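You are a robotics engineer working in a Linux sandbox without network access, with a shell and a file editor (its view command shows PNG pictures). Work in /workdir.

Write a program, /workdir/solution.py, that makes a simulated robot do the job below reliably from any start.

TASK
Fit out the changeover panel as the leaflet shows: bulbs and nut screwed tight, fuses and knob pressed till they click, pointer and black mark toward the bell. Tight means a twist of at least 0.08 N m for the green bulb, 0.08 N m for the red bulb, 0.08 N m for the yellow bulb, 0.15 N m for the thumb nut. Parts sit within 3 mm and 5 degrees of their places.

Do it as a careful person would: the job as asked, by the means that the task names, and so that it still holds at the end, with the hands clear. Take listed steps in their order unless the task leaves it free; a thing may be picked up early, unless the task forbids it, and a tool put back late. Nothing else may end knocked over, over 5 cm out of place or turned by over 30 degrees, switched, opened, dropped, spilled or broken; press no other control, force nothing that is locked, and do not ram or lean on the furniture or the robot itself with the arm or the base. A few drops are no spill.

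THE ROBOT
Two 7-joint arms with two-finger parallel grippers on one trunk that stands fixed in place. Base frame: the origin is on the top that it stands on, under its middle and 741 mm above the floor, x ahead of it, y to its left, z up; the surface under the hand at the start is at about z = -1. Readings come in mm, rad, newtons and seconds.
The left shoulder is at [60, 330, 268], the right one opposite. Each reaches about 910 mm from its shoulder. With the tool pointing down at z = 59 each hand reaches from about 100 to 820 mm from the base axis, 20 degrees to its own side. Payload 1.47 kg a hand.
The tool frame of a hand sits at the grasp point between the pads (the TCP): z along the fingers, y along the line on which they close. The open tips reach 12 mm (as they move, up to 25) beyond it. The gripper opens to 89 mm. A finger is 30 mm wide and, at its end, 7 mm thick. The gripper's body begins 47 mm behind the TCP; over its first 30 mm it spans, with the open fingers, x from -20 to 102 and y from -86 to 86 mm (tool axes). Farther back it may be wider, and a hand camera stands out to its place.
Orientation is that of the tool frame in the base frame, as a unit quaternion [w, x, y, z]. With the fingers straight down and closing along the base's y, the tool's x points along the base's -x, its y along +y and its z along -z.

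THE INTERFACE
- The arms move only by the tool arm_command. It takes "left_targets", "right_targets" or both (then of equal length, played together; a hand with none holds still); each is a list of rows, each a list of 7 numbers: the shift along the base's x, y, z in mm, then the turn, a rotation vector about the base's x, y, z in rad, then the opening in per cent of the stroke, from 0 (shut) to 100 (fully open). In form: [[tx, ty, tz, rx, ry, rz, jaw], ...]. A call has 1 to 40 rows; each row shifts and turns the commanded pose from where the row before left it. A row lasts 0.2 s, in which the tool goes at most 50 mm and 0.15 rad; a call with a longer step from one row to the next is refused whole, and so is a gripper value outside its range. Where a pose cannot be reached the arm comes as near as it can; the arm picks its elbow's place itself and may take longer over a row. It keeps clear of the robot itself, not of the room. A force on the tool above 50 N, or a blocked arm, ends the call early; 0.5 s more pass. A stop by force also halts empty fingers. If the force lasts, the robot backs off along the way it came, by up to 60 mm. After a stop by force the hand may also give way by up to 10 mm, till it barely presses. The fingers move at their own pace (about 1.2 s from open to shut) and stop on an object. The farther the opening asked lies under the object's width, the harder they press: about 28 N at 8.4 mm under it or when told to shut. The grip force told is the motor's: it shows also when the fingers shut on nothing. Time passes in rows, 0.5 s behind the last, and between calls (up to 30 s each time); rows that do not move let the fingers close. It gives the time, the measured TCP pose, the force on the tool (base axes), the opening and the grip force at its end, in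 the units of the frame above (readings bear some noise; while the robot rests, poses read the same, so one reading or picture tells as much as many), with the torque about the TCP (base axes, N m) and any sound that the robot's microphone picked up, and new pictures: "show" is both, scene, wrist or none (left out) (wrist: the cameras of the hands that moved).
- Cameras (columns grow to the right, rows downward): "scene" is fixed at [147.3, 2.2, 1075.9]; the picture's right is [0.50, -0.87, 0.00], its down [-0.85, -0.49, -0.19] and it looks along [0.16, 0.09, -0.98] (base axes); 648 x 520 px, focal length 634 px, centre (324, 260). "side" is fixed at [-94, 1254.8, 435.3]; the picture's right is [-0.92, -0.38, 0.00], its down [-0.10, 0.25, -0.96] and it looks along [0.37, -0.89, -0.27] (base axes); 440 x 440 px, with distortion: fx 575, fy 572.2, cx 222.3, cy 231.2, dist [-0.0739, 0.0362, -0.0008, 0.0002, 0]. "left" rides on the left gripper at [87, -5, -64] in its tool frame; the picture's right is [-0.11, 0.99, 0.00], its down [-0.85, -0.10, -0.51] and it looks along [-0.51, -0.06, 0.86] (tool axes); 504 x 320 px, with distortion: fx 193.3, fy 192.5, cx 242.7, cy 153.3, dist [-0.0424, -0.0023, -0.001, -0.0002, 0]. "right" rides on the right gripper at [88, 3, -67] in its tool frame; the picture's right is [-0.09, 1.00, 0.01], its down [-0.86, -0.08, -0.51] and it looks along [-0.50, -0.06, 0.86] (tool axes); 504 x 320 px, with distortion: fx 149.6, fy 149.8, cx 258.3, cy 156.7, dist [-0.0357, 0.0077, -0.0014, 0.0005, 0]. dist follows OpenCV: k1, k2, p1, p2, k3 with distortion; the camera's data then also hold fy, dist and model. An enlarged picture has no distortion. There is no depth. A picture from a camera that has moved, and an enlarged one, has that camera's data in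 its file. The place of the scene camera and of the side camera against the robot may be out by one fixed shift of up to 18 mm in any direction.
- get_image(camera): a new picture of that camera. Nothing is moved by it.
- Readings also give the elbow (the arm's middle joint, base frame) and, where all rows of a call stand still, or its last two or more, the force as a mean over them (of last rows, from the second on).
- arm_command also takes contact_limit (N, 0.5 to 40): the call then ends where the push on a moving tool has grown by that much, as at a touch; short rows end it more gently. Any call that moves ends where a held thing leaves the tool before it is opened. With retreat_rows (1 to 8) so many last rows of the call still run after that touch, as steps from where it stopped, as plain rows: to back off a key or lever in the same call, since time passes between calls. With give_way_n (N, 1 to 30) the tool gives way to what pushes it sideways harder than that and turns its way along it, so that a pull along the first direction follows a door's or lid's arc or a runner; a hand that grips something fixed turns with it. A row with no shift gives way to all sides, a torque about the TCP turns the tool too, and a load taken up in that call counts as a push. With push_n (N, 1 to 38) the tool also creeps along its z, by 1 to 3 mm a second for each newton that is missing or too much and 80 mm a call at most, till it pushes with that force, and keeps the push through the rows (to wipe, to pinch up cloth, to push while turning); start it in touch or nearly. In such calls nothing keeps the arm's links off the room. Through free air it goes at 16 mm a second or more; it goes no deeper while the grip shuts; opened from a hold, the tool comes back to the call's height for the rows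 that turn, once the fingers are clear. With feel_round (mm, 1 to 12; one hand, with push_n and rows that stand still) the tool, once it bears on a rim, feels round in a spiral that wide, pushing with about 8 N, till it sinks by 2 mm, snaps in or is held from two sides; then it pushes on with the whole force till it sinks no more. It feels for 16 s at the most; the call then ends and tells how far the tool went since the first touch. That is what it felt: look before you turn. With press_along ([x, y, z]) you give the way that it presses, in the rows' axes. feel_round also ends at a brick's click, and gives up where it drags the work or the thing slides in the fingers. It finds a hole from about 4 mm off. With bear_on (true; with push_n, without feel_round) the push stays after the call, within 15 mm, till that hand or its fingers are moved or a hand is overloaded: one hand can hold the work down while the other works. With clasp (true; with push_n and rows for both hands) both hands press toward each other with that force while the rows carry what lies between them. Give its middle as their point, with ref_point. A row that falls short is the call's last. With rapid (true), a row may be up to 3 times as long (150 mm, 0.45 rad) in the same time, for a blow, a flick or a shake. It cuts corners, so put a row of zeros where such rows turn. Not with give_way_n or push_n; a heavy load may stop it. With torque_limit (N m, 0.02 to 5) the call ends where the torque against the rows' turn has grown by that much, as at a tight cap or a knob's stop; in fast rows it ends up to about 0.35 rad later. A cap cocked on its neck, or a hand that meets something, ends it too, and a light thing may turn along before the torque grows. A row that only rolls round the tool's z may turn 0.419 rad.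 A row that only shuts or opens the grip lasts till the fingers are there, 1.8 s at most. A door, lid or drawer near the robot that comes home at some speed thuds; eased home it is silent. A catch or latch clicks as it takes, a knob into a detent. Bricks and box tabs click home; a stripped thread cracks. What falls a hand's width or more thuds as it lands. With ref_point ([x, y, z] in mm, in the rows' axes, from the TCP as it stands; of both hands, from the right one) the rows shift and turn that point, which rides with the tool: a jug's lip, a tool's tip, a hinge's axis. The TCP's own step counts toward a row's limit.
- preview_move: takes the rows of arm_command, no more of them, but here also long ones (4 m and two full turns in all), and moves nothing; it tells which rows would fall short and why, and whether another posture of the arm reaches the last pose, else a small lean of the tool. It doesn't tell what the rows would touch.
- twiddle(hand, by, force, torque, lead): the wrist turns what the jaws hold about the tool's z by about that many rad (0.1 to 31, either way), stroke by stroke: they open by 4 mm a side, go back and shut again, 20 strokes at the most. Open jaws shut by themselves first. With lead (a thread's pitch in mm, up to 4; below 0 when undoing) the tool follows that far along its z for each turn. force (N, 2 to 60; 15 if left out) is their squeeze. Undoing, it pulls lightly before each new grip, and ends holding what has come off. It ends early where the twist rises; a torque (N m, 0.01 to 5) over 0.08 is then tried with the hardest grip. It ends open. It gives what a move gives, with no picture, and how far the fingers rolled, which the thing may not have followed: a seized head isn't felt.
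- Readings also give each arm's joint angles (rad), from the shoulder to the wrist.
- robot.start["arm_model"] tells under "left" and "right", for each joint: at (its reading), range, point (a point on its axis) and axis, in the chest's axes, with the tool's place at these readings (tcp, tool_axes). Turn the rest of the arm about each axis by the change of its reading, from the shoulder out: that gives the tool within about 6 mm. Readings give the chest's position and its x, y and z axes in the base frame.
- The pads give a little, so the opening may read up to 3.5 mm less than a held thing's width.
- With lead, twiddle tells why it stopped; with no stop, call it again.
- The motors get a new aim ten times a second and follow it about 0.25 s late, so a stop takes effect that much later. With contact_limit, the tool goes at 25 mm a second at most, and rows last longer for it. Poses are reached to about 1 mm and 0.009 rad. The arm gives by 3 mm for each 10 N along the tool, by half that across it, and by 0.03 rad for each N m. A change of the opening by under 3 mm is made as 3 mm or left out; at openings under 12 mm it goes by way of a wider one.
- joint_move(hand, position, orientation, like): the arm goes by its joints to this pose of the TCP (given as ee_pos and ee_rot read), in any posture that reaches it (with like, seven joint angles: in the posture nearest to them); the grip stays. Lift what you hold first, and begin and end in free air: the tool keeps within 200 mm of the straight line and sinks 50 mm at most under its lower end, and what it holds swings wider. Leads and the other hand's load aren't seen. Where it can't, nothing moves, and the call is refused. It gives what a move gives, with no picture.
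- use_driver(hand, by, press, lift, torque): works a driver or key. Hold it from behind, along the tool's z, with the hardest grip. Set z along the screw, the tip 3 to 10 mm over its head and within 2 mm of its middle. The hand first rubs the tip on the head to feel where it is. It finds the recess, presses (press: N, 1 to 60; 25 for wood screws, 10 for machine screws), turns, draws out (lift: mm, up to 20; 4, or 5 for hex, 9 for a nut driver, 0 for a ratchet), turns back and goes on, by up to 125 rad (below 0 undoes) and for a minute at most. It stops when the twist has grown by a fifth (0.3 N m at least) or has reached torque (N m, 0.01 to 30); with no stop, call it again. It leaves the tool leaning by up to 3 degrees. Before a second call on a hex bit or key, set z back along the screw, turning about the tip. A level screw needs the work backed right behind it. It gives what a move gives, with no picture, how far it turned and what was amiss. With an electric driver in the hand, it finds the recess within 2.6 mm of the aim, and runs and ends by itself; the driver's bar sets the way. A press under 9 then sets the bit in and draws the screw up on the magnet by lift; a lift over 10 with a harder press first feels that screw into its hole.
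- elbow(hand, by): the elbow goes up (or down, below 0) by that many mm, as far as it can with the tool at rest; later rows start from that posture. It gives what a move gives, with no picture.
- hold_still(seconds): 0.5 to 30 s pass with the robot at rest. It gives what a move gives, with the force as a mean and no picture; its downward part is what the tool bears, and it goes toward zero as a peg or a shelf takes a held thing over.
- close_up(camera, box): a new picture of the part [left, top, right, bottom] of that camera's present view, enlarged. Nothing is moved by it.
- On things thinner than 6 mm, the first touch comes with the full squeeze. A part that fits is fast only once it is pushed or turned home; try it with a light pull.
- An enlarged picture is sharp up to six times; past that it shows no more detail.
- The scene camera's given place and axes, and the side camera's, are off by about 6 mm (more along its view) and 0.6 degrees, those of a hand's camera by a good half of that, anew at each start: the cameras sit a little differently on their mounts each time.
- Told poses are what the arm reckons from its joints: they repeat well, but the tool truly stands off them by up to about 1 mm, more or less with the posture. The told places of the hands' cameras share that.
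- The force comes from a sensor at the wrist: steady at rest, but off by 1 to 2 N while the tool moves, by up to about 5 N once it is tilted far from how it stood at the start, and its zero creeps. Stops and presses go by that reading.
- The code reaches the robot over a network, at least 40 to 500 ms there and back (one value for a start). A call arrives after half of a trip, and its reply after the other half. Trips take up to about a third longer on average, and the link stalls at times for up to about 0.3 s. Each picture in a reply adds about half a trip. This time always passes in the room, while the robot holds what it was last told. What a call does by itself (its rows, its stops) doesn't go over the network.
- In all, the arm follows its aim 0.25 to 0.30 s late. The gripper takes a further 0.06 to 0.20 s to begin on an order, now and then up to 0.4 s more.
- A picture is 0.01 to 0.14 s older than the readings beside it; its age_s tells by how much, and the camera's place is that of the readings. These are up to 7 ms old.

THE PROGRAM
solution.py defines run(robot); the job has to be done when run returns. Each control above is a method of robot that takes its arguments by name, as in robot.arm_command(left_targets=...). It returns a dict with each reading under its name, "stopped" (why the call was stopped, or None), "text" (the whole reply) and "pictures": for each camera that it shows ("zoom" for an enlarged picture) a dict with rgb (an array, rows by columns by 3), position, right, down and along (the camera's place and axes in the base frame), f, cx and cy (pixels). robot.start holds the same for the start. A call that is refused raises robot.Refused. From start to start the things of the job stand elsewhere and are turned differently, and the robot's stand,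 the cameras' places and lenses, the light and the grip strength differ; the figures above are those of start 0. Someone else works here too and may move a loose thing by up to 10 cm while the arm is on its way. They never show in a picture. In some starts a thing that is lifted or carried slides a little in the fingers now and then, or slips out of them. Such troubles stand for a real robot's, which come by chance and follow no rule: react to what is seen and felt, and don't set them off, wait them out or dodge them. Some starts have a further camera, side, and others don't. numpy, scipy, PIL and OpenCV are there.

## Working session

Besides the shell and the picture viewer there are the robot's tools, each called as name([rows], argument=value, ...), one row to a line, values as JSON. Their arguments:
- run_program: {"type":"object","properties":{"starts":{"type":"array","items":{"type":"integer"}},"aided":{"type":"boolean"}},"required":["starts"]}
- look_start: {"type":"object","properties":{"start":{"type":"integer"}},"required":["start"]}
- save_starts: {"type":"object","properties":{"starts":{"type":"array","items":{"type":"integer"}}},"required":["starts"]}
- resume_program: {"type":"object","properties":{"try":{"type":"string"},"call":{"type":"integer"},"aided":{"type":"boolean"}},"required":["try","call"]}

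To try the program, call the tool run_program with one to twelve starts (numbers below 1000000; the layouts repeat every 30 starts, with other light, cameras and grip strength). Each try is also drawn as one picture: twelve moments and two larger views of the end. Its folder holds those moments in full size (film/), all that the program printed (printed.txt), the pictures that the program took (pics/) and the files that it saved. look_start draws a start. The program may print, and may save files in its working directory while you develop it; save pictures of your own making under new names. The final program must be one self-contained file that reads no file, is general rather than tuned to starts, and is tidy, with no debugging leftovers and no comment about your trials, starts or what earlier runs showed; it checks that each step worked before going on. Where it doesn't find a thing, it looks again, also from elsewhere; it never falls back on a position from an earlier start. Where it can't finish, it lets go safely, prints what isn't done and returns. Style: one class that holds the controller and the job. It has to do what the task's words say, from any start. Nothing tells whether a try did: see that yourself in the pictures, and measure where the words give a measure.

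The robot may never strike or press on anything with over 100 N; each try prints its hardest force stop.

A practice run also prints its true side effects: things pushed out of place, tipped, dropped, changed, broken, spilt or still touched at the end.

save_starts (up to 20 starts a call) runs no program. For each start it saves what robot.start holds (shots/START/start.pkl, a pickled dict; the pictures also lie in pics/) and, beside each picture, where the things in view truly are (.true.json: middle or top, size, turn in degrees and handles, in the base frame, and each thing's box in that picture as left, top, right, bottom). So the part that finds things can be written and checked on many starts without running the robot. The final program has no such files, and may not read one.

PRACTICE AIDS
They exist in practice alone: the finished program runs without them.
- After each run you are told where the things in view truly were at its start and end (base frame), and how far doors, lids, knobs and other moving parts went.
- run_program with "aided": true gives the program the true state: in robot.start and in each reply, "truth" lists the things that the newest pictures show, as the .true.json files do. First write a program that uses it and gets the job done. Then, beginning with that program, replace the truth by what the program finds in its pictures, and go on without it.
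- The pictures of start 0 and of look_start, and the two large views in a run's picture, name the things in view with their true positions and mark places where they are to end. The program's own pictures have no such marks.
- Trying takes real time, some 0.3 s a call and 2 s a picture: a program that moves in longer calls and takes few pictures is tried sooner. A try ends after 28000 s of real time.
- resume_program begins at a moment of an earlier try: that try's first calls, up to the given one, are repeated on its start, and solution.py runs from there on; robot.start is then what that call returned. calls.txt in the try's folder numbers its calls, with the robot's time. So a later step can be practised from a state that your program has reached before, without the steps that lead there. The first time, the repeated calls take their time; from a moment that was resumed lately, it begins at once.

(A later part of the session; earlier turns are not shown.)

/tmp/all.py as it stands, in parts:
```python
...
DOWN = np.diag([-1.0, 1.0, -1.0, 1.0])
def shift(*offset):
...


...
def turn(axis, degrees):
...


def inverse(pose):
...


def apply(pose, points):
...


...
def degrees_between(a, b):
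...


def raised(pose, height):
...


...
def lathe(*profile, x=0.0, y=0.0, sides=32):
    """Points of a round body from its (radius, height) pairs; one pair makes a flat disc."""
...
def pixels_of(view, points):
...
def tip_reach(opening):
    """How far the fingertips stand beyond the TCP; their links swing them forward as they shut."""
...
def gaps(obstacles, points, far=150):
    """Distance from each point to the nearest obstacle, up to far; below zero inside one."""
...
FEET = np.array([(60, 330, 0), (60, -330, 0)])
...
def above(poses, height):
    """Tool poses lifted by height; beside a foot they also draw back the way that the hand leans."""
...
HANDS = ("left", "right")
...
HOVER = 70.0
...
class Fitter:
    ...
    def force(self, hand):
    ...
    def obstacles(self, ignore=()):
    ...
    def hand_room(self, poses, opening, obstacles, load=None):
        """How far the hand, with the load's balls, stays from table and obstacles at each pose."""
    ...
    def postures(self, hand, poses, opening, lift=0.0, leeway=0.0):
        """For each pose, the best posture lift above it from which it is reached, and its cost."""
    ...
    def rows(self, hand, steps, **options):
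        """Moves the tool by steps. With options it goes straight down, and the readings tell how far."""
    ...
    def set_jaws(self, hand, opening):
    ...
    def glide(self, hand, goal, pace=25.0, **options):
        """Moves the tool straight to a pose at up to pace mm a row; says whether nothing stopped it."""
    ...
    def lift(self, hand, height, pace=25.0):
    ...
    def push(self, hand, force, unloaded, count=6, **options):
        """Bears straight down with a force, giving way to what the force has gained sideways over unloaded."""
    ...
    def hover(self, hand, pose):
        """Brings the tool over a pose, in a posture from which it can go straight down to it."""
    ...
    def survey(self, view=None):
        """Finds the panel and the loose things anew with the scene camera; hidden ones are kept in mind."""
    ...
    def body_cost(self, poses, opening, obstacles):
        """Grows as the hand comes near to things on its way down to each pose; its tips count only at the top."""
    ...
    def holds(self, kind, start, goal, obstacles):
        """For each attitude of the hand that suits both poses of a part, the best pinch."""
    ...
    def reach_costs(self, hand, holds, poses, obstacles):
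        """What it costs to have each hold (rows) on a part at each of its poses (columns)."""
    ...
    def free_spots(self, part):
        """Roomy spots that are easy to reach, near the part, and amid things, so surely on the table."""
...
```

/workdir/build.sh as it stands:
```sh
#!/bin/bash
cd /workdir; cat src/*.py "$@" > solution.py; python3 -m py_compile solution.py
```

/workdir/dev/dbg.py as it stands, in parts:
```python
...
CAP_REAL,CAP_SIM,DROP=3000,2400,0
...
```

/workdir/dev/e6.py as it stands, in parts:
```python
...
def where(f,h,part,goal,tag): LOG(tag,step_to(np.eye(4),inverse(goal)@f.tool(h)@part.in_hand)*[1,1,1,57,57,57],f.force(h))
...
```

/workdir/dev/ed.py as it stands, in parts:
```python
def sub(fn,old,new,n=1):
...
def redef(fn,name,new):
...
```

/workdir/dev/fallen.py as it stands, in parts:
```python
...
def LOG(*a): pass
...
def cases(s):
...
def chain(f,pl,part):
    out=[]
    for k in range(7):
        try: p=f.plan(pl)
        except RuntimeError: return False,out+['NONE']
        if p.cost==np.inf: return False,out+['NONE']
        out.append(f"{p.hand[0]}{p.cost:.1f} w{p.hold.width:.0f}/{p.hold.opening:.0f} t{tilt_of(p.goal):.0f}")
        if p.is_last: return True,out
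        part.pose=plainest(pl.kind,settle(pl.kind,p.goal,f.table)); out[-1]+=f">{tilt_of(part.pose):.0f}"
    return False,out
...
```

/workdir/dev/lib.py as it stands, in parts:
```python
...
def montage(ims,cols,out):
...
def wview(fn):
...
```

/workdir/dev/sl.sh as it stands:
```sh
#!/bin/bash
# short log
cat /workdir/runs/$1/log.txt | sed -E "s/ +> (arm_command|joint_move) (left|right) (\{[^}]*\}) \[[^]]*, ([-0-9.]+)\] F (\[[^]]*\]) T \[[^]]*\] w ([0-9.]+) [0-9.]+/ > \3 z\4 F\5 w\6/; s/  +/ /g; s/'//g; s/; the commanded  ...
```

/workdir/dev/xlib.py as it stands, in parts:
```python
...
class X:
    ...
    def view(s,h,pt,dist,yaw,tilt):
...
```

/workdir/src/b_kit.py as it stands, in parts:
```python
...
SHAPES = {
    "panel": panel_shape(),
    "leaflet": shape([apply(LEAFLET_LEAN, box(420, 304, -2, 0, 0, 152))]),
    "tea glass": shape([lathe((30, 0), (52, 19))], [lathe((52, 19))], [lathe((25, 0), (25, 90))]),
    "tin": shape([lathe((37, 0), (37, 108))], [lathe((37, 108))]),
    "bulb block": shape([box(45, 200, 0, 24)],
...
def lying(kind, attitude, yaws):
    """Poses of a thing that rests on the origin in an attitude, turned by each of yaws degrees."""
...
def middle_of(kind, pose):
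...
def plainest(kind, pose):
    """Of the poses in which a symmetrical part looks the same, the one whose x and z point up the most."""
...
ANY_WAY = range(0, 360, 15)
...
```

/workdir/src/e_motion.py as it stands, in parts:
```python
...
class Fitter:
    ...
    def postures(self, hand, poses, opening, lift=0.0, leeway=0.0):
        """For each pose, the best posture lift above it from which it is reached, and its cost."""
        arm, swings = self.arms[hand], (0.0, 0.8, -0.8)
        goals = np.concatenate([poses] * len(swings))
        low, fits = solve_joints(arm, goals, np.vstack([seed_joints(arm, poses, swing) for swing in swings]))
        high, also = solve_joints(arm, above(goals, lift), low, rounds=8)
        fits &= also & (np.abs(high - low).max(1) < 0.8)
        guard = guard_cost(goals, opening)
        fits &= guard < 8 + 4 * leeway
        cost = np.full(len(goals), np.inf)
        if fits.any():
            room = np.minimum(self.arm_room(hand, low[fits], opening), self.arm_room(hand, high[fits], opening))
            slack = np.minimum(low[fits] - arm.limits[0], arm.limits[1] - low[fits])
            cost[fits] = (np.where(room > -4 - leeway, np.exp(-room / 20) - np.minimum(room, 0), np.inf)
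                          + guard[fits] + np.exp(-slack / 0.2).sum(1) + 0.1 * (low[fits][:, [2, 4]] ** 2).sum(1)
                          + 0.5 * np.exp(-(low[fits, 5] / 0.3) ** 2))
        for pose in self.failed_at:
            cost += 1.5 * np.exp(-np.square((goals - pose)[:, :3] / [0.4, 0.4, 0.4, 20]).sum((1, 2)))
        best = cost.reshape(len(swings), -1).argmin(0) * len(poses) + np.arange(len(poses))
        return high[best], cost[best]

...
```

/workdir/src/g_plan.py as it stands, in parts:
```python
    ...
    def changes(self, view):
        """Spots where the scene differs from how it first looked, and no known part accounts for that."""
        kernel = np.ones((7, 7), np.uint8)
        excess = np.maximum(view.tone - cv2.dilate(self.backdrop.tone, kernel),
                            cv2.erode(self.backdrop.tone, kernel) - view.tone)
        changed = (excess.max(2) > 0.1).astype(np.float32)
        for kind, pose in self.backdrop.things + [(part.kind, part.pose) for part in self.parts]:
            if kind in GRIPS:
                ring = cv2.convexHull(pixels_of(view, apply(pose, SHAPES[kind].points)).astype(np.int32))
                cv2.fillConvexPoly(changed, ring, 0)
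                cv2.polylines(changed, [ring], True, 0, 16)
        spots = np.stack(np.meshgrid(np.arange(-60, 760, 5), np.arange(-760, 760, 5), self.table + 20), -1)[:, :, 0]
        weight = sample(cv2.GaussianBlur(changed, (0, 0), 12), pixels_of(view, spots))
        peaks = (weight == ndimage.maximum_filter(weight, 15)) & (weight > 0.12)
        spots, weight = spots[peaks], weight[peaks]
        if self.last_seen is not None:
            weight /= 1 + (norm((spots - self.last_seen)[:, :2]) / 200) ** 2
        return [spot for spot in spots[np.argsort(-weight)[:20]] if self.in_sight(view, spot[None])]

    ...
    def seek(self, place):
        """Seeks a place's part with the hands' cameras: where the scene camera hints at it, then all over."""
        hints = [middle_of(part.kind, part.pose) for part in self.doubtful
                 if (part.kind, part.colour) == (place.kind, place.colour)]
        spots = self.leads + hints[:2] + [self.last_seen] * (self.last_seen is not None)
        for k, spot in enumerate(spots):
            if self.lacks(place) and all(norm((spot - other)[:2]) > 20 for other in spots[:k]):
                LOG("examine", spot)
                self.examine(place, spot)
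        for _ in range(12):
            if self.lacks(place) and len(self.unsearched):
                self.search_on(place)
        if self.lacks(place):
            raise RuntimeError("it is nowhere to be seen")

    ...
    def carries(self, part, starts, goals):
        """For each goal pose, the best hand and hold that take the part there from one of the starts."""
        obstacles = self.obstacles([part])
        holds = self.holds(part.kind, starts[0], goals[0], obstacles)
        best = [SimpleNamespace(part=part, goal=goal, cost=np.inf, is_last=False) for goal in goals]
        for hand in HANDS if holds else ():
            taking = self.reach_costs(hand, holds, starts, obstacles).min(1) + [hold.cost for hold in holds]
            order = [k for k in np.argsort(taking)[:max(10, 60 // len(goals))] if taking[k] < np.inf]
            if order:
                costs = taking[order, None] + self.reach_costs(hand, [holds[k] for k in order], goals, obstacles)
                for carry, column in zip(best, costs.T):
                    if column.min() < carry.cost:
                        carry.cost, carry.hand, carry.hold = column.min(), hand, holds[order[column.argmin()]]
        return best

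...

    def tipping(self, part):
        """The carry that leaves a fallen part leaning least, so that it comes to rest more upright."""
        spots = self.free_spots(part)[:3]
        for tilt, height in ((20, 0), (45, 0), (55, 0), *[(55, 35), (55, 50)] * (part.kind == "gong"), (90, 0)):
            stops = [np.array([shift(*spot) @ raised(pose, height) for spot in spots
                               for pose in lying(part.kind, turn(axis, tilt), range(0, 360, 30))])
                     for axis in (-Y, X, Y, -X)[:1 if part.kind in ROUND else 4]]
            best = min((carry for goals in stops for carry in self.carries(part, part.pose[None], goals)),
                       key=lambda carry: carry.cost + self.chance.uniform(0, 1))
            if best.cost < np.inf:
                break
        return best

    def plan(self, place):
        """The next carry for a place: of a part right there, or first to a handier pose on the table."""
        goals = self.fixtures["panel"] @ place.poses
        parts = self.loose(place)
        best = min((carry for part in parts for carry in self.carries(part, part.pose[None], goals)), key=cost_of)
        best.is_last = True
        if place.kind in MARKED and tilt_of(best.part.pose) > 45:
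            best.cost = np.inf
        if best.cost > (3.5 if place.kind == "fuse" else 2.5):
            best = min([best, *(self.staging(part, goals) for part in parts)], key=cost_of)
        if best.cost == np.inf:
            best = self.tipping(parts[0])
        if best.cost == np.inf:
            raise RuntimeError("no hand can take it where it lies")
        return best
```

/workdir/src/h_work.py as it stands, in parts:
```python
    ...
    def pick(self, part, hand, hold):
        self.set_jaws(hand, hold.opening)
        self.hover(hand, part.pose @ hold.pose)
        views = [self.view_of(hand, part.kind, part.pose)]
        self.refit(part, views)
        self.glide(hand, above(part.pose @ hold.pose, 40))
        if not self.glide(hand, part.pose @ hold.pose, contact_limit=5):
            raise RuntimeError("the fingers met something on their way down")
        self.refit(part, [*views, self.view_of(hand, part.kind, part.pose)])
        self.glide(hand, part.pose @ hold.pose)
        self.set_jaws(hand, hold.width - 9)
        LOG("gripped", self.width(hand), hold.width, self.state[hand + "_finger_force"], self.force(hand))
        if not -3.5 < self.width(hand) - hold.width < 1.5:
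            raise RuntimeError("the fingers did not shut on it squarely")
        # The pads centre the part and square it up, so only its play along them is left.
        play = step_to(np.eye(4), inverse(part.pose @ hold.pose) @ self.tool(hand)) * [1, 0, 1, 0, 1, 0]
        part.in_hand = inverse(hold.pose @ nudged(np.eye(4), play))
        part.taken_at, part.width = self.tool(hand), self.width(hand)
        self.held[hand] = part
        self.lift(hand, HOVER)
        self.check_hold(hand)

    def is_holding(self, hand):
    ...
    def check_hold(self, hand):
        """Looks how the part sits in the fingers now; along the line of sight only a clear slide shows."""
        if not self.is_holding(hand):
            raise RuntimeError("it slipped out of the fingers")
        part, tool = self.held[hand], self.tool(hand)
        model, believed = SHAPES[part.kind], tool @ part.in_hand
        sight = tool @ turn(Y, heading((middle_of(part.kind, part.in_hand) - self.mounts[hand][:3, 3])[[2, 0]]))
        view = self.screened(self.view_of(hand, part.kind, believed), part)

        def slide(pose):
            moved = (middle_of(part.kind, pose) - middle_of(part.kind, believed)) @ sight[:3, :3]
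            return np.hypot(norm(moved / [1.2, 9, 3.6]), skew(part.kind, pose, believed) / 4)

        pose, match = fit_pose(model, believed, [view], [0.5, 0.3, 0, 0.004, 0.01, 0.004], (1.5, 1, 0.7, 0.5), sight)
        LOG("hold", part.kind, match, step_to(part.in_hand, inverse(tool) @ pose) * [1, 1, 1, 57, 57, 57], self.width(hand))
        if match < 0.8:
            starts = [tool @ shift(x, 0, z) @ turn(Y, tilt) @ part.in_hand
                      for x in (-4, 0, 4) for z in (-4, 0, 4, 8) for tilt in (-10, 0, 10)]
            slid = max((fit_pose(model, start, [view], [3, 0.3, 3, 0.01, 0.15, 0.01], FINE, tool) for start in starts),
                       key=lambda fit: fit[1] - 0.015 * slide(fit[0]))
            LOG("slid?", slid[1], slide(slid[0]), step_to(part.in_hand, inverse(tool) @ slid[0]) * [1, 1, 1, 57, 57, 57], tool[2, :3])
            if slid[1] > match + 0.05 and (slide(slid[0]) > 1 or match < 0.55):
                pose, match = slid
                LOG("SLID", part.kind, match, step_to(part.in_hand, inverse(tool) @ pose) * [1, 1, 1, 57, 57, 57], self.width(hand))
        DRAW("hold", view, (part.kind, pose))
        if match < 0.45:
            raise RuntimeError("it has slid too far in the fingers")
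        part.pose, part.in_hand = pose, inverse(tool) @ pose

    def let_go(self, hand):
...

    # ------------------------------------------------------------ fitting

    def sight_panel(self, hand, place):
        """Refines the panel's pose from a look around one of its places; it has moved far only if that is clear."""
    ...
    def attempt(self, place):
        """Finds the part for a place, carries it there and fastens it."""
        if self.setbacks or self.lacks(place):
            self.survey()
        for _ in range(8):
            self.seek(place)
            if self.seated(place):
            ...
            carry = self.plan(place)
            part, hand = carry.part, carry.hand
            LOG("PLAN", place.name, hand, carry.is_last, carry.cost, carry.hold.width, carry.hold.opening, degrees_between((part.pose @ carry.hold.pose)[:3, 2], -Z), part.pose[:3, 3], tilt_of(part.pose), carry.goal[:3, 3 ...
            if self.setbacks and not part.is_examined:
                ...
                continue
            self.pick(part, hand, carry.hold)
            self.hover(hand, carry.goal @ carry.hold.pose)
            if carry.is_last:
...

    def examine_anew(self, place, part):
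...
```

```bash
cd /workdir && cat > /tmp/ed5.py <<'E'
exec(open('/workdir/dev/ed.py').read())
sub('e_motion.py','''        for pose in self.failed_at:
''','''        wrists = goals[:, :3, 3] - 200 * goals[:, :3, 2]
        cost += 2 * ((wrists[:, 0] < 0) & (np.abs(wrists[:, 1]) < FEET[0, 1]))  # the way past the mast is narrow
        for pose in self.failed_at:
''')
E
python3 /tmp/ed5.py; export OMP_NUM_THREADS=1; (timeout 570 python3 dev/fallen.py $(seq 0 9) > /tmp/f1.txt & timeout 570 python3 dev/fallen.py $(seq 10 19) > /tmp/f2.txt; wait); cat /tmp/f1.txt /tmp/f2.txt | wc -l; grep -h "FAIL\|.*|.*|.*|\|gong.*-1" /tmp/f1.txt /tmp/f2.txt | cut -c1-200
```

```text
61
FAIL 0:5 gong [63 59 32] up[ 0.  0. -1.] l2.0 w56/74 t90>180 | l1.9 w56/74 t90>180 | l1.9 w56/74 t90>180 | r1.9 w56/74 t90>180 | r1.9 w56/74 t90>180 | l1.8 w56/74 t90>180 | l1.9 w56/74 t90>180 126s
FAIL 1:5 gong [212  65  10] up[ 0.  0. -1.] r1.9 w56/74 t90>180 | r1.9 w56/74 t90>180 | r1.9 w56/74 t90>180 | r1.9 w56/74 t90>180 | r1.9 w56/74 t90>180 | r1.8 w56/74 t90>180 | r1.9 w56/74 t90>180 97s
ok   2:5 gong [ 323 -134   10] up[ 0. -0.  1.] l1.2 w56/74 t0 12s
FAIL 3:5 gong [511 170  10] up[ 0. -0. -1.] r1.9 w56/74 t90>180 | r1.9 w56/74 t90>180 | r1.9 w56/74 t90>180 | r2.0 w56/74 t90>180 | r1.9 w56/74 t90>180 | l1.8 w56/74 t90>180 | l1.9 w56/74 t90>180 117s
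FAIL 10:5 gong [ 53 152  10] up[ 0. -0. -1.] r3.4 w56/61 t90>180 | r1.8 w56/74 t90>180 | r1.9 w56/74 t90>180 | r1.9 w56/74 t90>180 | r1.8 w56/74 t90>180 | r1.9 w56/74 t90>180 | r1.8 w56/74 t90>180 100
FAIL 10:7 bulb [-30 192  30] up[ 0.  0. -1.] NONE 6s
FAIL 11:5 gong [  48 -286   10] up[ 0. -0. -1.] r2.9 w56/74 t90>180 | r1.9 w56/74 t90>180 | r1.9 w56/74 t90>180 | r1.9 w56/74 t90>180 | r1.9 w56/74 t90>180 | r1.8 w56/74 t90>180 | r1.9 w56/74 t90>180 
FAIL 11:6 nut [113 -96  33] up[ 1. -0.  0.] NONE 28s
FAIL 12:5 gong [331  46  10] up[ 0. -0. -1.] r2.1 w56/74 t90>180 | r1.9 w56/74 t90>180 | r1.8 w56/74 t90>180 | r1.9 w56/74 t90>180 | r1.9 w56/74 t90>180 | r1.9 w56/74 t90>180 | r1.9 w56/74 t90>180 96s
ok   13:5 gong [ 152 -138   10] up[ 0.  0. -1.] r6.1 w56/74 t55>0 | r0.5 w56/74 t0 14s
```

```bash
cd /workdir && cat dev/exp_gong.py | head -30; cat > /tmp/g.py <<'E'
__name__='x'; exec(open('/workdir/dev/fallen.py').read())
for k,f,pl,part in cases(12):
    if k!=5: continue
    spots=f.free_spots(part)[:3]; ob=f.obstacles([part])
    part.pose=plainest('gong',shift(*spots[0])@lying('gong',turn(Y,180),[0])[0]); print(spots[0])
    for tilt,height in ((55,35),(55,50),(60,35),(60,50)):
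        for ax in (-Y,):
            goals=np.array([shift(*spot) @ raised(pose, height) for spot in spots for pose in lying(part.kind, turn(ax, tilt), range(0, 360, 30))])
            H=f.holds(part.kind,part.pose,goals[0],ob)
            for h in H:
                b=f.body_cost((part.pose@h.pose)[None],h.opening,ob).round(1).item()
                if b<9: print(tilt,height,round(degrees_between((part.pose@h.pose)[:3,2],-Z)),round(degrees_between((goals[0]@h.pose)[:3,2],-Z)),b,f.body_cost(goals@h.pose,h.opening,ob).min().round(1).item(),[(f.reach_costs(hd,[h],part.pose[None],ob).min().round(1).item(),f.reach_costs(hd,[h],goals,ob).min().round(1).item()) for hd in HANDS],(part.pose@h.pose)[:3,2].round(1))
E
python3 /tmp/g.py
```

```text
def run(robot):
    try:
        f=Fitter(Spy(robot)); _F[0]=f; f.prepare()
        pl=SEATS[5]; way=GRIPS['gong'][0]
        for tilt,aside,low,sq in [(-30,10.5,1.5,9),(-30,7,1.5,9),(-30,4,1.5,9),(-30,13,1.5,9),(-30,10.5,0,9),(-30,7,0,9),(-30,10.5,1.5,4),(-20,5,1.5,9),(-20,10,1.5,9),(-45,10,1.5,9),(-45,7,1,9),(-45,12,1,9),(0,0,8,9),(0,12,2,9)]:
            part=f.loose(pl)[0]
            A=turn(Y,tilt)@DOWN; s=-np.sign(A[2,0])
            T=shift(0,0,7)@A@shift(-s*aside,0,-tip_reach(56))
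            T=T@shift(0,0,(apply(T,[15*s,0,tip_reach(56)])[2]-low)/-T[2,2])
            H=[SimpleNamespace(pose=fr@T,width=56+9-sq,opening=74) for fr in AROUND]
            C={h:f.reach_costs(h,H,part.pose[None],f.obstacles([part]))[:,0] for h in HANDS}
            hand=min(HANDS,key=lambda h:C[h].min()); hold=H[C[hand].argmin()]
            f.set_jaws(hand,74); f.hover(hand,part.pose@hold.pose); views=[f.view_of(hand,'gong',part.pose)]
            f.refit(part,views); f.glide(hand,above(part.pose@hold.pose,40)); f.glide(hand,part.pose@hold.pose,contact_limit=5)
            f.refit(part,[*views,f.view_of(hand,'gong',part.pose)]); f.glide(hand,part.pose@hold.pose); P=f.aims[hand]
            f.set_jaws(hand,56-sq); W=[f.width(hand)]; F=f.force(hand)
            for d in (6,25,-25):
                f.glide(hand,raised(f.aims[hand],d)); W.append(f.width(hand))
            print(tilt,aside,low,sq,W,F,apply(f.tool(hand)@inverse(f.aims[hand])@P,[15*s,0,tip_reach(56)])[2].round(1)-f.table.round(1))
            if W[-1]>52.5: f.glide(hand,P,5,contact_limit=3)
            f.set_jaws(hand,74); f.lift(hand,70)
            if W[-1]<=52.5: f.survey(); f.seek(pl)
    except (Exception,Cap): LOG(traceback.format_exc()); print('CRASH',traceback.format_exc())
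[ 450. -480.   -9.]
60 35 55 65 0.5 inf [(inf, inf), (1.3, inf)] [-0.8 -0.  -0.6]
60 35 60 62 0.4 inf [(inf, inf), (3.9, inf)] [-0.8 -0.2 -0.5]
60 50 55 65 0.5 inf [(inf, inf), (1.3, inf)] [-0.8 -0.  -0.6]
60 50 60 62 0.4 0.5 [(inf, 1.7), (3.9, 0.7)] [-0.8 -0.2 -0.5]
```

```bash
cd /workdir && cat > /tmp/ed6.py <<'E'
exec(open('/workdir/dev/ed.py').read())
redef('g_plan.py','tipping','''
    def tipping(self, part):
        """The carry that leaves a fallen part leaning least, so that it comes to rest more upright."""
        spots = self.free_spots(part)[:3]
        is_gong = part.kind == "gong"  # it cannot rest on its side, and is turned over in one go
        for tilt, height in ((20, 0), (45, 0), (55, 0), *[(55, 60), (60, 50)] * is_gong, (90, 0)):
            stops = [np.array([shift(*spot) @ raised(pose, height) for spot in spots
                               for pose in lying(part.kind, turn(axis, tilt), range(0, 360, 30))])
                     for axis in lathe((1, 0), sides=8 if is_gong else 4)]
            best = min((carry for goals in stops for carry in self.carries(part, part.pose[None], goals)),
                       key=lambda carry: carry.cost + self.chance.uniform(0, 1))
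            if best.cost < np.inf:
                break
        return best
''')
sub('g_plan.py','''        if best.cost == np.inf:
            best = self.tipping(parts[0])
        if best.cost == np.inf:
            raise RuntimeError("no hand can take it where it lies")
        return best
''','''        return best if best.cost < np.inf else self.tipping(parts[0])
''')
sub('g_plan.py','''        hints = [middle_of(part.kind, part.pose) for part in self.doubtful
                 if (part.kind, part.colour) == (place.kind, place.colour)]
        spots = self.leads + hints[:2] + [self.last_seen] * (self.last_seen is not None)
''','''        alike = [part for part in self.doubtful if (part.kind, part.colour) == (place.kind, place.colour)][:2]
        hints = [middle_of(part.kind, part.pose) for part in alike]
        spots = hints[:sum(part.worth > 0.9 for part in alike)] + self.leads + hints
        spots += [self.last_seen] * (self.last_seen is not None)
''')
sub('h_work.py','''            self.pick(part, hand, carry.hold)
''','''            if carry.cost == np.inf:
                self.dislodge(part)
                self.examine_anew(place, part)
                continue
            self.pick(part, hand, carry.hold)
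''')
sub('h_work.py','''            LOG("PLAN", place.name, hand, carry.is_last, carry.cost, carry.hold.width,''','''            LOG("NOPLAN") if carry.cost == np.inf else LOG("PLAN", place.name, hand, carry.is_last, carry.cost, carry.hold.width,''')
sub('g_plan.py','SimpleNamespace(part=part, goal=goal, cost=np.inf, is_last=False)','SimpleNamespace(part=part, goal=goal, hand=None, cost=np.inf, is_last=False)')
sub('h_work.py','''    # ------------------------------------------------------------ fitting
''','''    def dislodge(self, part):
        """Draws a part that no hand can take toward free room, with shut fingertips pressed lightly on its top."""
        obstacles, points = self.obstacles([part]), apply(part.pose, SHAPES[part.kind].points)
        middle, pulls = middle_of(part.kind, part.pose), lathe((35, 0), sides=12)
        merit = gaps(obstacles, points + 4 * Z + np.array([pulls / 4, pulls])[:, :, None], 4).min(2).sum(0)
        merit += gaps(obstacles, middle + pulls[:, None] + np.vstack([pulls, 2 * pulls]), 4).mean(1)
        pull = shift(*pulls[np.argmax(merit + self.chance.uniform(0, 0.5, len(pulls)))])
        poses = np.array([shift(*middle[:2], points[:, 2].max()) @ turn(Z, yaw) @ turn(Y, lean) @ DOWN
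                          @ shift(12 * np.sign(lean), 0, -tip_reach(0)) for yaw in ANY_WAY for lean in (0, 30, 55)])
        costs = np.array([self.postures(hand, poses, 0, HOVER)[1] + self.postures(hand, pull @ poses, 0)[1]
                          for hand in HANDS]) + 4 * poses[:, 2, 2]
        room = np.minimum(self.hand_room(poses, 0, obstacles), self.hand_room(pull @ poses, 0, obstacles))
        costs += np.where(room > 1.5, self.body_cost(poses, 0, obstacles) + 5 / room, np.inf)
        if costs.min() == np.inf:
            raise RuntimeError("no hand can get at it where it lies")
        hand, pose = HANDS[costs.min(1).argmin()], poses[costs.min(0).argmin()]
        LOG("dislodge", hand, costs.min(), pose[:3, 2:].T, pull[:3, 3])
        self.set_jaws(hand, 0)
        self.hover(hand, pose)
        self.glide(hand, above(pose, 3), contact_limit=4)
        self.push(hand, 4, self.force(hand))
        self.rows(hand, [np.r_[pull[:3, 3] / 12, 0, 0, 0]] * 12, push_n=4, press_along=[0, 0, -1])
        self.lift(hand, HOVER)
        part.pose = pull @ part.pose

    # ------------------------------------------------------------ fitting
''')
sub('dev/fallen.py',"if p.cost==np.inf: return False,out+['NONE']","""if p.cost==np.inf:
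            f.set_jaws=f.hover=f.glide=f.push=f.rows=f.lift=lambda *a,**k:None
            try: f.dislodge(part); out.append('DRAG'); continue
            except RuntimeError: return False,out+['NONE']""")
E
python3 /tmp/ed6.py; python3 -c "
exec(open('dev/lib.py').read())
print(apply(turn(Y,30)@DOWN@shift(12,0,-25),[[-15,0,25],[15,0,25],[96,0,-74]]))"; export OMP_NUM_THREADS=1; (timeout 570 python3 dev/fallen.py 0:5 1:5 3:5 10:7 11:6 > /tmp/f1.txt & timeout 570 python3 dev/fallen.py 10:5 11:5 12:5 > /tmp/f2.txt; wait); cat /tmp/f1.txt /tmp/f2.txt | cut -c1-200
```

```text
[[  2.6    0.    -1.5 ]
 [-23.38   0.    13.5 ]
 [-44.03   0.   139.74]]
ok   0:5 gong [63 59 32] up[ 0.  0. -1.] r3.3 w56/74 t55>0 | l0.4 w56/74 t0 24s
ok   1:5 gong [212  65  10] up[ 0.  0. -1.] r5.9 w56/74 t55>0 | r0.8 w56/74 t0 16s
ok   3:5 gong [511 170  10] up[ 0. -0. -1.] r6.0 w56/74 t55>0 | l0.4 w56/74 t0 18s
ok   10:7 bulb [-30 192  30] up[ 0.  0. -1.] r4.3 w28/46 t90>90 | r1.7 w28/46 t0 9s
ok   11:6 nut [113 -96  33] up[ 1. -0.  0.] DRAG | l1.9 w22/40 t20>0 | r0.8 w22/40 t0 48s
ok   10:5 gong [ 53 152  10] up[ 0. -0. -1.] r7.0 w56/61 t60>0 | r0.6 w56/74 t0 18s
ok   11:5 gong [  48 -286   10] up[ 0. -0. -1.] r8.7 w56/74 t55>0 | r0.5 w56/74 t0 19s
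ok   12:5 gong [331  46  10] up[ 0. -0. -1.] r5.9 w56/74 t55>0 | r0.8 w56/74 t0 16s
```

```bash
cd /workdir && cat dev/resume.txt; echo /workdir/runs/036_start9/st259.pkl > dev/resume.txt; sed -i 's/^CAP_REAL,CAP_SIM,DROP=.*/CAP_REAL,CAP_SIM,DROP=3000,1150,0/' dev/dbg.py; ./build.sh dev/dbg.py dev/main.py; sed -n 255,262p runs/036_start9/calls.txt | cut -c1-150
```

```text
255 552.1 s arm_command
256 554.0 s arm_command
257 555.6 s arm_command
258 556.0 s close_up
259 558.5 s joint_move
260 561.5 s joint_move
261 564.7 s joint_move
262 567.2 s joint_movecat: dev/resume.txt: No such file or directory
```

resume_program(try="036_start9", call=259)

```text
start 9: the program ran to its end; ended at 1170 s after 228 calls; force stops 0; side effects: none; picture: runs/037_start9/film.png
truly, at the start (base frame, mm): changeover panel middle [348.0, -39.0, 29.0], turned -92.0 degrees; switch cover middle [429.0, -286.0, 12.0], turned 146.0 degrees; bell gong middle [400.0, -390.0, 7.0], turned 136.0 degrees; green bulb middle [242.0, 378.0, 11.0], turned 83.0 degrees; red bulb middle [188.0, 251.0, 11.0], turned 159.0 degrees; yellow bulb middle [386.0, 383.0, 11.0], turned 82.0 degrees; porcelain fuse middle [179.0, 133.0, 8.0], turned -98.0 degrees; porcelain fuse middle [476.0, 353.0, 8.0], turned 91.0 degrees; porcelain fuse middle [507.0, -16.0, 8.0], turned -67.0 degrees; pointer knob middle [330.0, -306.0, 7.0], turned -149.0 degrees; thumb nut middle [253.0, -337.0, 4.0], turned 120.0 degrees; bulb block middle [346.0, 202.0, 9.0], turned -104.0 degrees; leaflet middle [657.0, -46.0, 129.0], turned -91.0 degrees; grooved block middle [382.0, 281.0, 6.0], turned -98.0 degrees; istikan tea glass middle [675.0, 402.0, 42.0], turned -43.0 degrees
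truly, at the end (base frame, mm): changeover panel middle [348.0, -39.0, 29.0], turned -92.0 degrees; switch cover middle [294.0, -145.0, 34.0], turned -92.0 degrees; bell gong middle [408.0, -149.0, 42.0], turned -164.0 degrees; green bulb middle [242.0, 378.0, 11.0], turned 83.0 degrees; red bulb middle [188.0, 251.0, 11.0], turned 159.0 degrees; yellow bulb middle [386.0, 383.0, 11.0], turned 82.0 degrees; porcelain fuse middle [300.0, 21.0, 45.0], turned 88.0 degrees; porcelain fuse middle [303.0, 88.0, 45.0], turned -92.0 degrees; porcelain fuse middle [298.0, -46.0, 45.0], turned -92.0 degrees; pointer knob middle [295.0, -145.0, 60.0], turned -92.0 degrees; thumb nut middle [408.0, -149.0, 59.0], turned 15.0 degrees; leaflet middle [657.0, -46.0, 129.0], turned -91.0 degrees; bulb block middle [346.0, 202.0, 9.0], turned -104.0 degrees; grooved block middle [382.0, 281.0, 6.0], turned -98.0 degrees
knob: it does not lie as it was thought to
knob: it has slid too far in the fingers
CRASH <run_path>.Cap
```

```bash
cd /workdir && dev/sl.sh 037_start9 160 | grep -v " > \|SAVED" | awk '/PLAN gong/{exit} 1'
```

```text
[558 c259] PLAN knob left True 0.45 12 30 0.24 [ 329.56 -305. 64.31] 0.24 [ 293.63 -145.14 48.13] 0.00
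[568 c263] refit knob 0.00 [ 0.01 -0.15 -0. -0. 0. -0. ] 0.00 0.42
[568 c263] SETBACK knob it does not lie as it was thought to 
[592 c283] leads [[320.0, -300.0, 15.0], [305.0, -225.0, 15.0], [400.0, -325.0, 15.0]] [(knob, None)]
[592 c283] examine [ 320. -300. 15.33]
[622 c293] examine [ 305. -225. 15.33]
[660 c307] examined knob 0.69 [ 309.58 -222.1 5.95] 179.62
[660 c307] PLAN knob right False 5.16 30 40 50.12 [ 309.06 -221.27 16.55] 179.62 [ 479.18 -305.3 10.33] 90.00
[697 c314] refit knob 0.73 [0.13 0.93 0.34 0.01 0.01 0.16] 0.73 0.62
[702 c317] refit knob 0.75 [ 0.08 -0.16 -0.02 0.03 0.02 1.09] 0.74 1.80
[706 c319] gripped 29.20 30 27.20 [-0.6 0.3 0.3]
[707 c321] hold knob 0.76 [-0.12 -0.32 -0.13 -0.01 0.08 -0.03] 29.20
[707 c321] slid? 0.76 0.28 [-0.14 -0.31 -0.11 -0.06 -0.57 -0.16] [ 0.77 0. -0.64]
[715 c324] hold knob 0.43 [ 0. -0.02 0.01 -0. -0.13 -0.01] 29.20
[715 c324] slid? 0.43 0.19 [-0.44 -0.03 0.47 0.03 -0.22 -0.09] [-0.64 0. -0.76]
[715 c324] SETBACK knob it has slid too far in the fingers 
[738 c342] leads [[320.0, -300.0, 15.0], [305.0, -225.0, 15.0], [400.0, -325.0, 15.0]] [(knob, None)]
[738 c342] examine [ 320. -300. 15.33]
[769 c352] examine [ 305. -225. 15.33]
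[806 c366] examined knob 0.61 [ 308.89 -220.41 6.54] 178.12
[806 c366] PLAN knob right False 4.28 30 48 35.26 [ 308.67 -221.48 17.13] 178.12 [ 475.3 -309.18 12.33] 90.00
[846 c374] refit knob 0.67 [ 1.04 0.22 -0.23 -0.24 0.45 -0. ] 0.68 3.52
[850 c377] refit knob 0.69 [-0.01 0.53 -0.31 -0.17 0.82 0.7 ] 0.58 3.79
[854 c379] gripped 29.50 30 27.20 [-0.3 0.3 0.3]
[856 c381] hold knob 0.65 [ 0.02 -0.35 0.03 -0.13 0.02 0.01] 29.50
[856 c381] slid? 0.64 0.16 [-0.33 -0.29 0.32 -0.33 -0.01 -0.11] [-0.58 -0.01 -0.82]
[865 c385] hold knob 0.68 [ 0.01 -0.17 0.01 -0.06 -0.02 0.09] 29.50
[865 c385] slid? 0.69 0.52 [-1.36 -0.13 1.17 -0.1 -0.23 0.19] [ 0.82 0. -0.58]
[891 c400] examined knob 0.77 [ 490.78 -331.61 6.03] 0.24
[891 c400] PLAN knob right True 0.71 12 30 0.24 [ 490.98 -332.55 -4.58] 0.24 [ 293.63 -145.14 48.13] 0.00
[910 c404] refit knob 0.87 [-0.14 -0.11 -0.37 0.1 0.07 -0.12] 0.87 0.09
[915 c407] refit knob 0.89 [-0.01 -0.14 -0.13 -0.16 0.07 -0.03] 0.89 0.38
[918 c409] gripped 12.00 12 21.10 [-0.4 0.3 -0.2]
[920 c411] hold knob 0.94 [-0.14 -0.33 -0.13 -0.02 -0.12 0.03] 12.00
[927 c415] hold knob 0.87 [-0.12 -0. -0.03 -0. -0.56 -0. ] 12.00
[927 c416] panel 0.86 [ 0.12 -0.22 -0.29] [ 0.02 0.03 -0.03] 0.86 0.86
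[933 c418] sunk knob [-0.69 0.53 1.15 0.21 0.11 0.02]
[933 c419] followed knob 0.85 [-0.27 0.11 -0.46 0.2 -0.43 0. ] 0.48
[945 c427] inspect knob 0.84 [-0.39 0. -0.62 -0.13 0.07 0.27]
```

```bash
cd /workdir && cat > /tmp/c.py <<'E'
exec(open('dev/lib.py').read())
S=sorted(glob.glob('runs/036_start9/w*survey.pkl')); b,th=wview(S[0]); v,_=wview(S[2])
k=np.ones((7,7),np.uint8); up=(v.tone-cv2.dilate(b.tone,k)).max(2); dn=(cv2.erode(b.tone,k)-v.tone).max(2)
im=np.dstack([up,dn,0*up]).clip(0,.4)*637; im=im.astype(np.uint8)
c=pixels_of(v,np.array([[370,-280,0]]))[0].astype(int); sl=np.s_[max(0,c[1]-250):c[1]+250,c[0]-250:c[0]+250]
montage([b.rgb.astype(np.uint8)[sl],v.rgb.astype(np.uint8)[sl],im[sl]],3,'/tmp/a.png')
E
python3 /tmp/c.py
```

```text
(no output)
```

View /tmp/a.png

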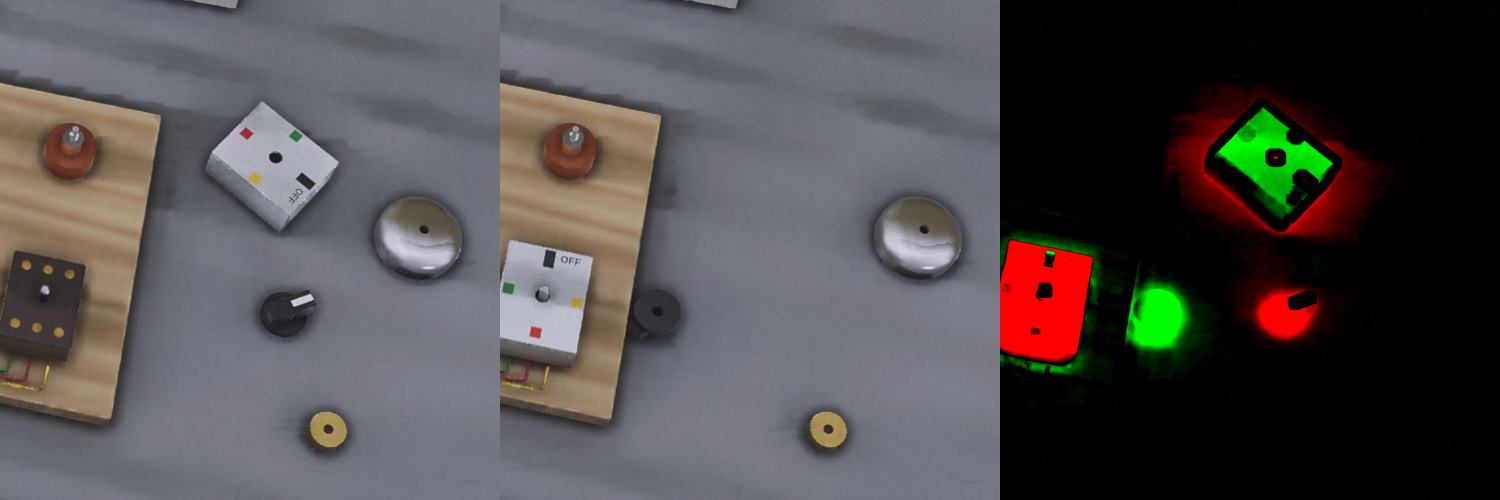

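```bash
cd /workdir && cat > /tmp/ed7.py <<'E'
exec(open('/workdir/dev/ed.py').read())
sub('g_plan.py','''        excess = np.maximum(view.tone - cv2.dilate(self.backdrop.tone, kernel),
                            cv2.erode(self.backdrop.tone, kernel) - view.tone)
        changed = (excess.max(2) > 0.1).astype(np.float32)
''','''        lighter = view.tone - cv2.dilate(self.backdrop.tone, kernel)
        darker = cv2.erode(self.backdrop.tone, kernel) - view.tone
        changed = ((lighter > 0.22) | (darker > 0.11)).any(2).astype(np.float32)  # a lifted shadow is no change
''')
sub('h_work.py','''        """Looks how the part sits in the fingers now; along the line of sight only a clear slide shows."""''','''        """Looks how the part sits in the fingers now, and says whether that could be made out."""''')
sub('h_work.py','''        if match < 0.45:
            raise RuntimeError("it has slid too far in the fingers")
        part.pose, part.in_hand = pose, inverse(tool) @ pose
''','''        if match > 0.45:
            part.pose, part.in_hand = pose, inverse(tool) @ pose
        return match > 0.45
''')
sub('h_work.py','''            self.check_hold(hand)
            self.sight_panel(hand, place)''','''            if not self.check_hold(hand):
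                raise RuntimeError("it has slid too far in the fingers")
            self.sight_panel(hand, place)''')
E
python3 /tmp/ed7.py; sed -i 's/^CAP_REAL,CAP_SIM,DROP=.*/CAP_REAL,CAP_SIM,DROP=5400,4500,0.8/' dev/dbg.py; ./build.sh dev/dbg.py dev/main.py
```

```text
(no output)
```

run_program(starts=[7,10,11,14])

```text
start 7: the program ran to its end; ended at 2368 s after 1055 calls; force stops 0; side effects: none; picture: runs/038_start7/film.png
truly, at the start (base frame, mm): changeover panel middle [309.0, -61.0, 26.0], turned -77.0 degrees; switch cover middle [432.0, -354.0, 9.0], turned 114.0 degrees; bell gong middle [301.0, -382.0, 4.0], turned -77.0 degrees; green bulb middle [482.0, -34.0, 8.0], turned 23.0 degrees; red bulb middle [463.0, 39.0, 8.0], turned 107.0 degrees; yellow bulb middle [87.0, 147.0, 8.0], turned 86.0 degrees; porcelain fuse middle [217.0, 331.0, 5.0], turned -90.0 degrees; porcelain fuse middle [450.0, 280.0, 5.0], turned 77.0 degrees; porcelain fuse middle [437.0, 189.0, 5.0], turned 44.0 degrees; pointer knob middle [348.0, -509.0, 4.0], turned 80.0 degrees; thumb nut middle [465.0, -259.0, 1.0], turned 127.0 degrees; bulb block middle [275.0, 161.0, 6.0], turned -77.0 degrees; leaflet middle [638.0, 44.0, 126.0], turned -79.0 degrees; grooved block middle [221.0, 256.0, 3.0], turned -70.0 degrees; istikan tea glass middle [555.0, 440.0, 39.0], turned -119.0 degrees; blue-rimmed tea saucer middle [555.0, 440.0, 3.0], turned -131.0 degrees
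truly, at the end (base frame, mm): changeover panel middle [309.0, -61.0, 26.0], turned -77.0 degrees; switch cover middle [284.0, -177.0, 31.0], turned -77.0 degrees; bell gong middle [395.0, -151.0, 39.0], turned 151.0 degrees; green bulb middle [350.0, 77.0, 57.0], turned 24.0 degrees; red bulb middle [365.0, 11.0, 57.0], turned -58.0 degrees; yellow bulb middle [380.0, -54.0, 58.0], turned -87.0 degrees; porcelain fuse middle [263.0, -80.0, 42.0], turned 103.0 degrees; porcelain fuse middle [233.0, 50.0, 42.0], turned -77.0 degrees; porcelain fuse middle [248.0, -15.0, 42.0], turned -77.0 degrees; pointer knob middle [285.0, -177.0, 57.0], turned -77.0 degrees; thumb nut middle [396.0, -152.0, 56.0], turned -86.0 degrees; tomato paste tin middle [476.0, 888.0, 51.0], turned -64.0 degrees; scrap tray middle [54.0, 1029.0, 5.0], turned -77.0 degrees
fuse: test drop
fuse: test drop
fuse: test drop
cover: test drop
knob: test drop
gong: test drop
nut: test drop
green bulb: test drop
red bulb: test drop
red bulb: it does not lie as it was thought to
yellow bulb: test drop
The panel is fitted out.

start 10: the program ran to its end; ended at 3018 s after 1173 calls; force stops 0; side effects: none; picture: runs/038_start10/film.png
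truly, at the start (base frame, mm): changeover panel middle [330.0, -192.0, 23.0], turned -94.0 degrees; switch cover middle [346.0, -488.0, 6.0], turned -166.0 degrees; bell gong middle [489.0, -263.0, 1.0], turned 142.0 degrees; green bulb middle [513.0, -68.0, 5.0], turned 100.0 degrees; red bulb middle [473.0, 229.0, 5.0], turned -17.0 degrees; yellow bulb middle [164.0, -36.0, 5.0], turned -103.0 degrees; porcelain fuse middle [592.0, 29.0, 2.0], turned 163.0 degrees; porcelain fuse middle [202.0, 173.0, 2.0], turned 121.0 degrees; porcelain fuse middle [517.0, 13.0, 2.0], turned 89.0 degrees; pointer knob middle [83.0, -453.0, 1.0], turned -35.0 degrees; thumb nut middle [326.0, -386.0, -2.0], turned -129.0 degrees; leaflet middle [647.0, -270.0, 123.0], turned -97.0 degrees; bulb block middle [349.0, 58.0, 3.0], turned -96.0 degrees; grooved block middle [378.0, 140.0, 0.0], turned -92.0 degrees
truly, at the end (base frame, mm): 
fuse: test drop
fuse: test drop
fuse: the fingers did not shut on it squarely
fuse: the fingers met something on their way down
fuse: test drop
cover: test drop
cover: it is nowhere to be seen
cover: it is nowhere to be seen
cover: it is nowhere to be seen
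cover: it is nowhere to be seen
cover: it is nowhere to be seen
cover: it is nowhere to be seen
cover: no hand can get at it where it lies
Not done: cover, knob, gong, nut, green bulb, red bulb, yellow bulb, the final check

start 11: the program ran to its end; ended at 2253 s after 1115 calls; force stops 0; side effects: none; picture: runs/038_start11/film.png
truly, at the start (base frame, mm): changeover panel middle [382.0, -142.0, 32.0], turned -77.0 degrees; switch cover middle [425.0, -443.0, 14.0], turned 43.0 degrees; bell gong middle [120.0, -193.0, 9.0], turned 82.0 degrees; green bulb middle [407.0, 83.0, 13.0], turned 146.0 degrees; red bulb middle [201.0, -130.0, 13.0], turned -88.0 degrees; yellow bulb middle [467.0, 198.0, 13.0], turned -79.0 degrees; porcelain fuse middle [100.0, -66.0, 10.0], turned 23.0 degrees; porcelain fuse middle [106.0, 158.0, 10.0], turned 107.0 degrees; porcelain fuse middle [272.0, 279.0, 10.0], turned -156.0 degrees; pointer knob middle [319.0, -520.0, 10.0], turned 41.0 degrees; thumb nut middle [214.0, -303.0, 6.0], turned -153.0 degrees; leaflet middle [650.0, -101.0, 132.0], turned -86.0 degrees; bulb block middle [314.0, 139.0, 11.0], turned -82.0 degrees; broad beans tin middle [736.0, -555.0, 53.0], turned -26.0 degrees; grooved block middle [302.0, 223.0, 9.0], turned -82.0 degrees
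truly, at the end (base frame, mm): 
fuse: test drop
fuse: it does not lie as it was thought to
fuse: test drop
fuse: test drop
cover: test drop
cover: it is nowhere to be seen
cover: it is nowhere to be seen
cover: it is nowhere to be seen
cover: it is nowhere to be seen
cover: it is nowhere to be seen
cover: it is nowhere to be seen
cover: it is nowhere to be seen
Not done: cover, knob, gong, nut, green bulb, red bulb, yellow bulb, the final check

start 14: the program ran to its end; ended at 2492 s after 959 calls; force stops 0; side effects: none; picture: runs/038_start14/film.png
truly, at the start (base frame, mm): changeover panel middle [280.0, -109.0, 27.0], turned 19.0 degrees; switch cover middle [168.0, -428.0, 9.0], turned 20.0 degrees; bell gong middle [367.0, -387.0, 4.0], turned 176.0 degrees; green bulb middle [472.0, 148.0, 8.0], turned 132.0 degrees; red bulb middle [359.0, 143.0, 8.0], turned 105.0 degrees; yellow bulb middle [327.0, 298.0, 8.0], turned -159.0 degrees; porcelain fuse middle [180.0, 258.0, 5.0], turned -105.0 degrees; porcelain fuse middle [105.0, 90.0, 5.0], turned -95.0 degrees; porcelain fuse middle [400.0, 220.0, 5.0], turned 164.0 degrees; pointer knob middle [478.0, -466.0, 5.0], turned -33.0 degrees; thumb nut middle [259.0, -378.0, 1.0], turned -81.0 degrees; leaflet middle [603.0, -110.0, 127.0], turned -82.0 degrees; bulb block middle [272.0, 75.0, 6.0], turned -73.0 degrees; grooved block middle [238.0, 184.0, 4.0], turned -75.0 degrees
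truly, at the end (base frame, mm): changeover panel middle [280.0, -109.0, 27.0], turned 19.0 degrees; switch cover middle [398.0, -120.0, 31.0], turned 19.0 degrees; bell gong middle [360.0, -13.0, 39.0], turned 140.0 degrees; green bulb middle [138.0, -84.0, 58.0], turned 144.0 degrees; red bulb middle [202.0, -62.0, 58.0], turned -86.0 degrees; yellow bulb middle [265.0, -40.0, 58.0], turned -78.0 degrees; porcelain fuse middle [178.0, -198.0, 42.0], turned 20.0 degrees; porcelain fuse middle [242.0, -175.0, 42.0], turned 19.0 degrees; porcelain fuse middle [305.0, -153.0, 42.0], turned 20.0 degrees; pointer knob middle [398.0, -119.0, 58.0], turned 19.0 degrees; thumb nut middle [360.0, -12.0, 56.0], turned 162.0 degrees; tomato paste tin middle [535.0, 794.0, 52.0], turned -105.0 degrees; scrap tray middle [94.0, 964.0, 5.0], turned -80.0 degrees
fuse: test drop
fuse: test drop
fuse: it does not lie as it was thought to
fuse: test drop
cover: test drop
knob: test drop
gong: it does not lie as it was thought to
gong: test drop
nut: test drop
green bulb: test drop
red bulb: test drop
The panel is fitted out.
```

```bash
cd /workdir
for s in 10 11; do echo == $s; dev/sl.sh 038_start$s 160 | grep -v " > \|SAVED\|\] search" | awk '/PLAN cover/{p=1} p' | head -16; done; grep -A12 "DROP cover" runs/038_start1[01]/log.txt | grep located | cut -c1-220 | sed 's/np.float64//g'
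```

```text
== 10
[747 c337] PLAN cover right True 1.19 54 72 14.99 [ 345.9 -487.46 -9.81] 0.13 [ 272.2 -295.57 12.6 ] 0.00
[756 c341] refit cover 0.96 [-0.23 0.05 -0.1 -0.04 0.04 -0.03] 0.96 0.01
[762 c344] refit cover 0.92 [ 0.17 0.03 0.05 0.05 -0.14 -0.03] 0.93 0.23
[766 c346] gripped 54.00 54 22.70 [-0.1 0.2 0.8]
[767 c348] hold cover 0.78 [-0.1 -0.18 -0.06 -0.09 -0.13 -0.05] 54.00
[767 c348] slid? 0.78 0.11 [-0.19 -0.15 -0. -0.15 -0.16 -0.05] [-0.26 -0. -0.97]
[772 c349] DROP cover [ 328.1 -372.4 107.6]
[778 c352] SETBACK cover test drop 
[783 c363] leads [[215.0, -365.0, 11.0], [215.0, -450.0, 11.0], [335.0, -440.0, 11.0]] [(cover, None), (knob, None)]
[783 c363] examine [ 215. -365. 10.6]
[825 c373] examine [ 215. -450. 10.6]
[863 c383] examine [ 335. -440. 10.6]
[894 c393] examine [ 291.15 -320.99 106.2 ]
[1122 c478] SETBACK cover it is nowhere to be seen 
[1130 c490] leads [[210.0, -365.0, 11.0], [215.0, -450.0, 11.0], [335.0, -440.0, 11.0]] [(cover, None), (knob, None)]
[1130 c490] examine [ 210. -365. 10.6]
== 11
[538 c313] PLAN cover right True 0.78 66 84 15.06 [ 424.36 -441.92 -0.34] 0.29 [ 357.12 -257.5 21.57] 0.00
[546 c318] refit cover 0.90 [-0.26 -1.04 -0.71 -0.06 0.13 -0.1 ] 0.90 0.04
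[550 c321] refit cover 0.76 [ 0.13 -0.02 0.14 -0.05 -0.08 0. ] 0.76 0.20
[553 c323] gripped 65.90 66 23.10 [-0.1 0.6 0.7]
[554 c325] hold cover 0.78 [-0.05 -0.02 -0.22 -0.13 0.43 -0.11] 65.90
[554 c325] slid? 0.88 0.29 [-0.71 -0.01 0.31 -0.15 0.06 -0.12] [-0.26 -0.01 -0.97]
[560 c326] DROP cover [ 361.9 -268.4 118.3]
[565 c329] SETBACK cover test drop 
[570 c340] leads [[415.0, -350.0, 20.0]] [(cover, None)]
[570 c340] examine [ 415. -350. 19.57]
[597 c350] examine [ 356.6 -255.36 113.93]
[801 c440] SETBACK cover it is nowhere to be seen 
[809 c452] leads [[415.0, -350.0, 20.0]] [(cover, None)]
[809 c452] examine [ 415. -350. 19.57]
[834 c462] examine [ 356.6 -255.36 113.93]
[1042 c552] SETBACK cover it is nowhere to be seen 
```

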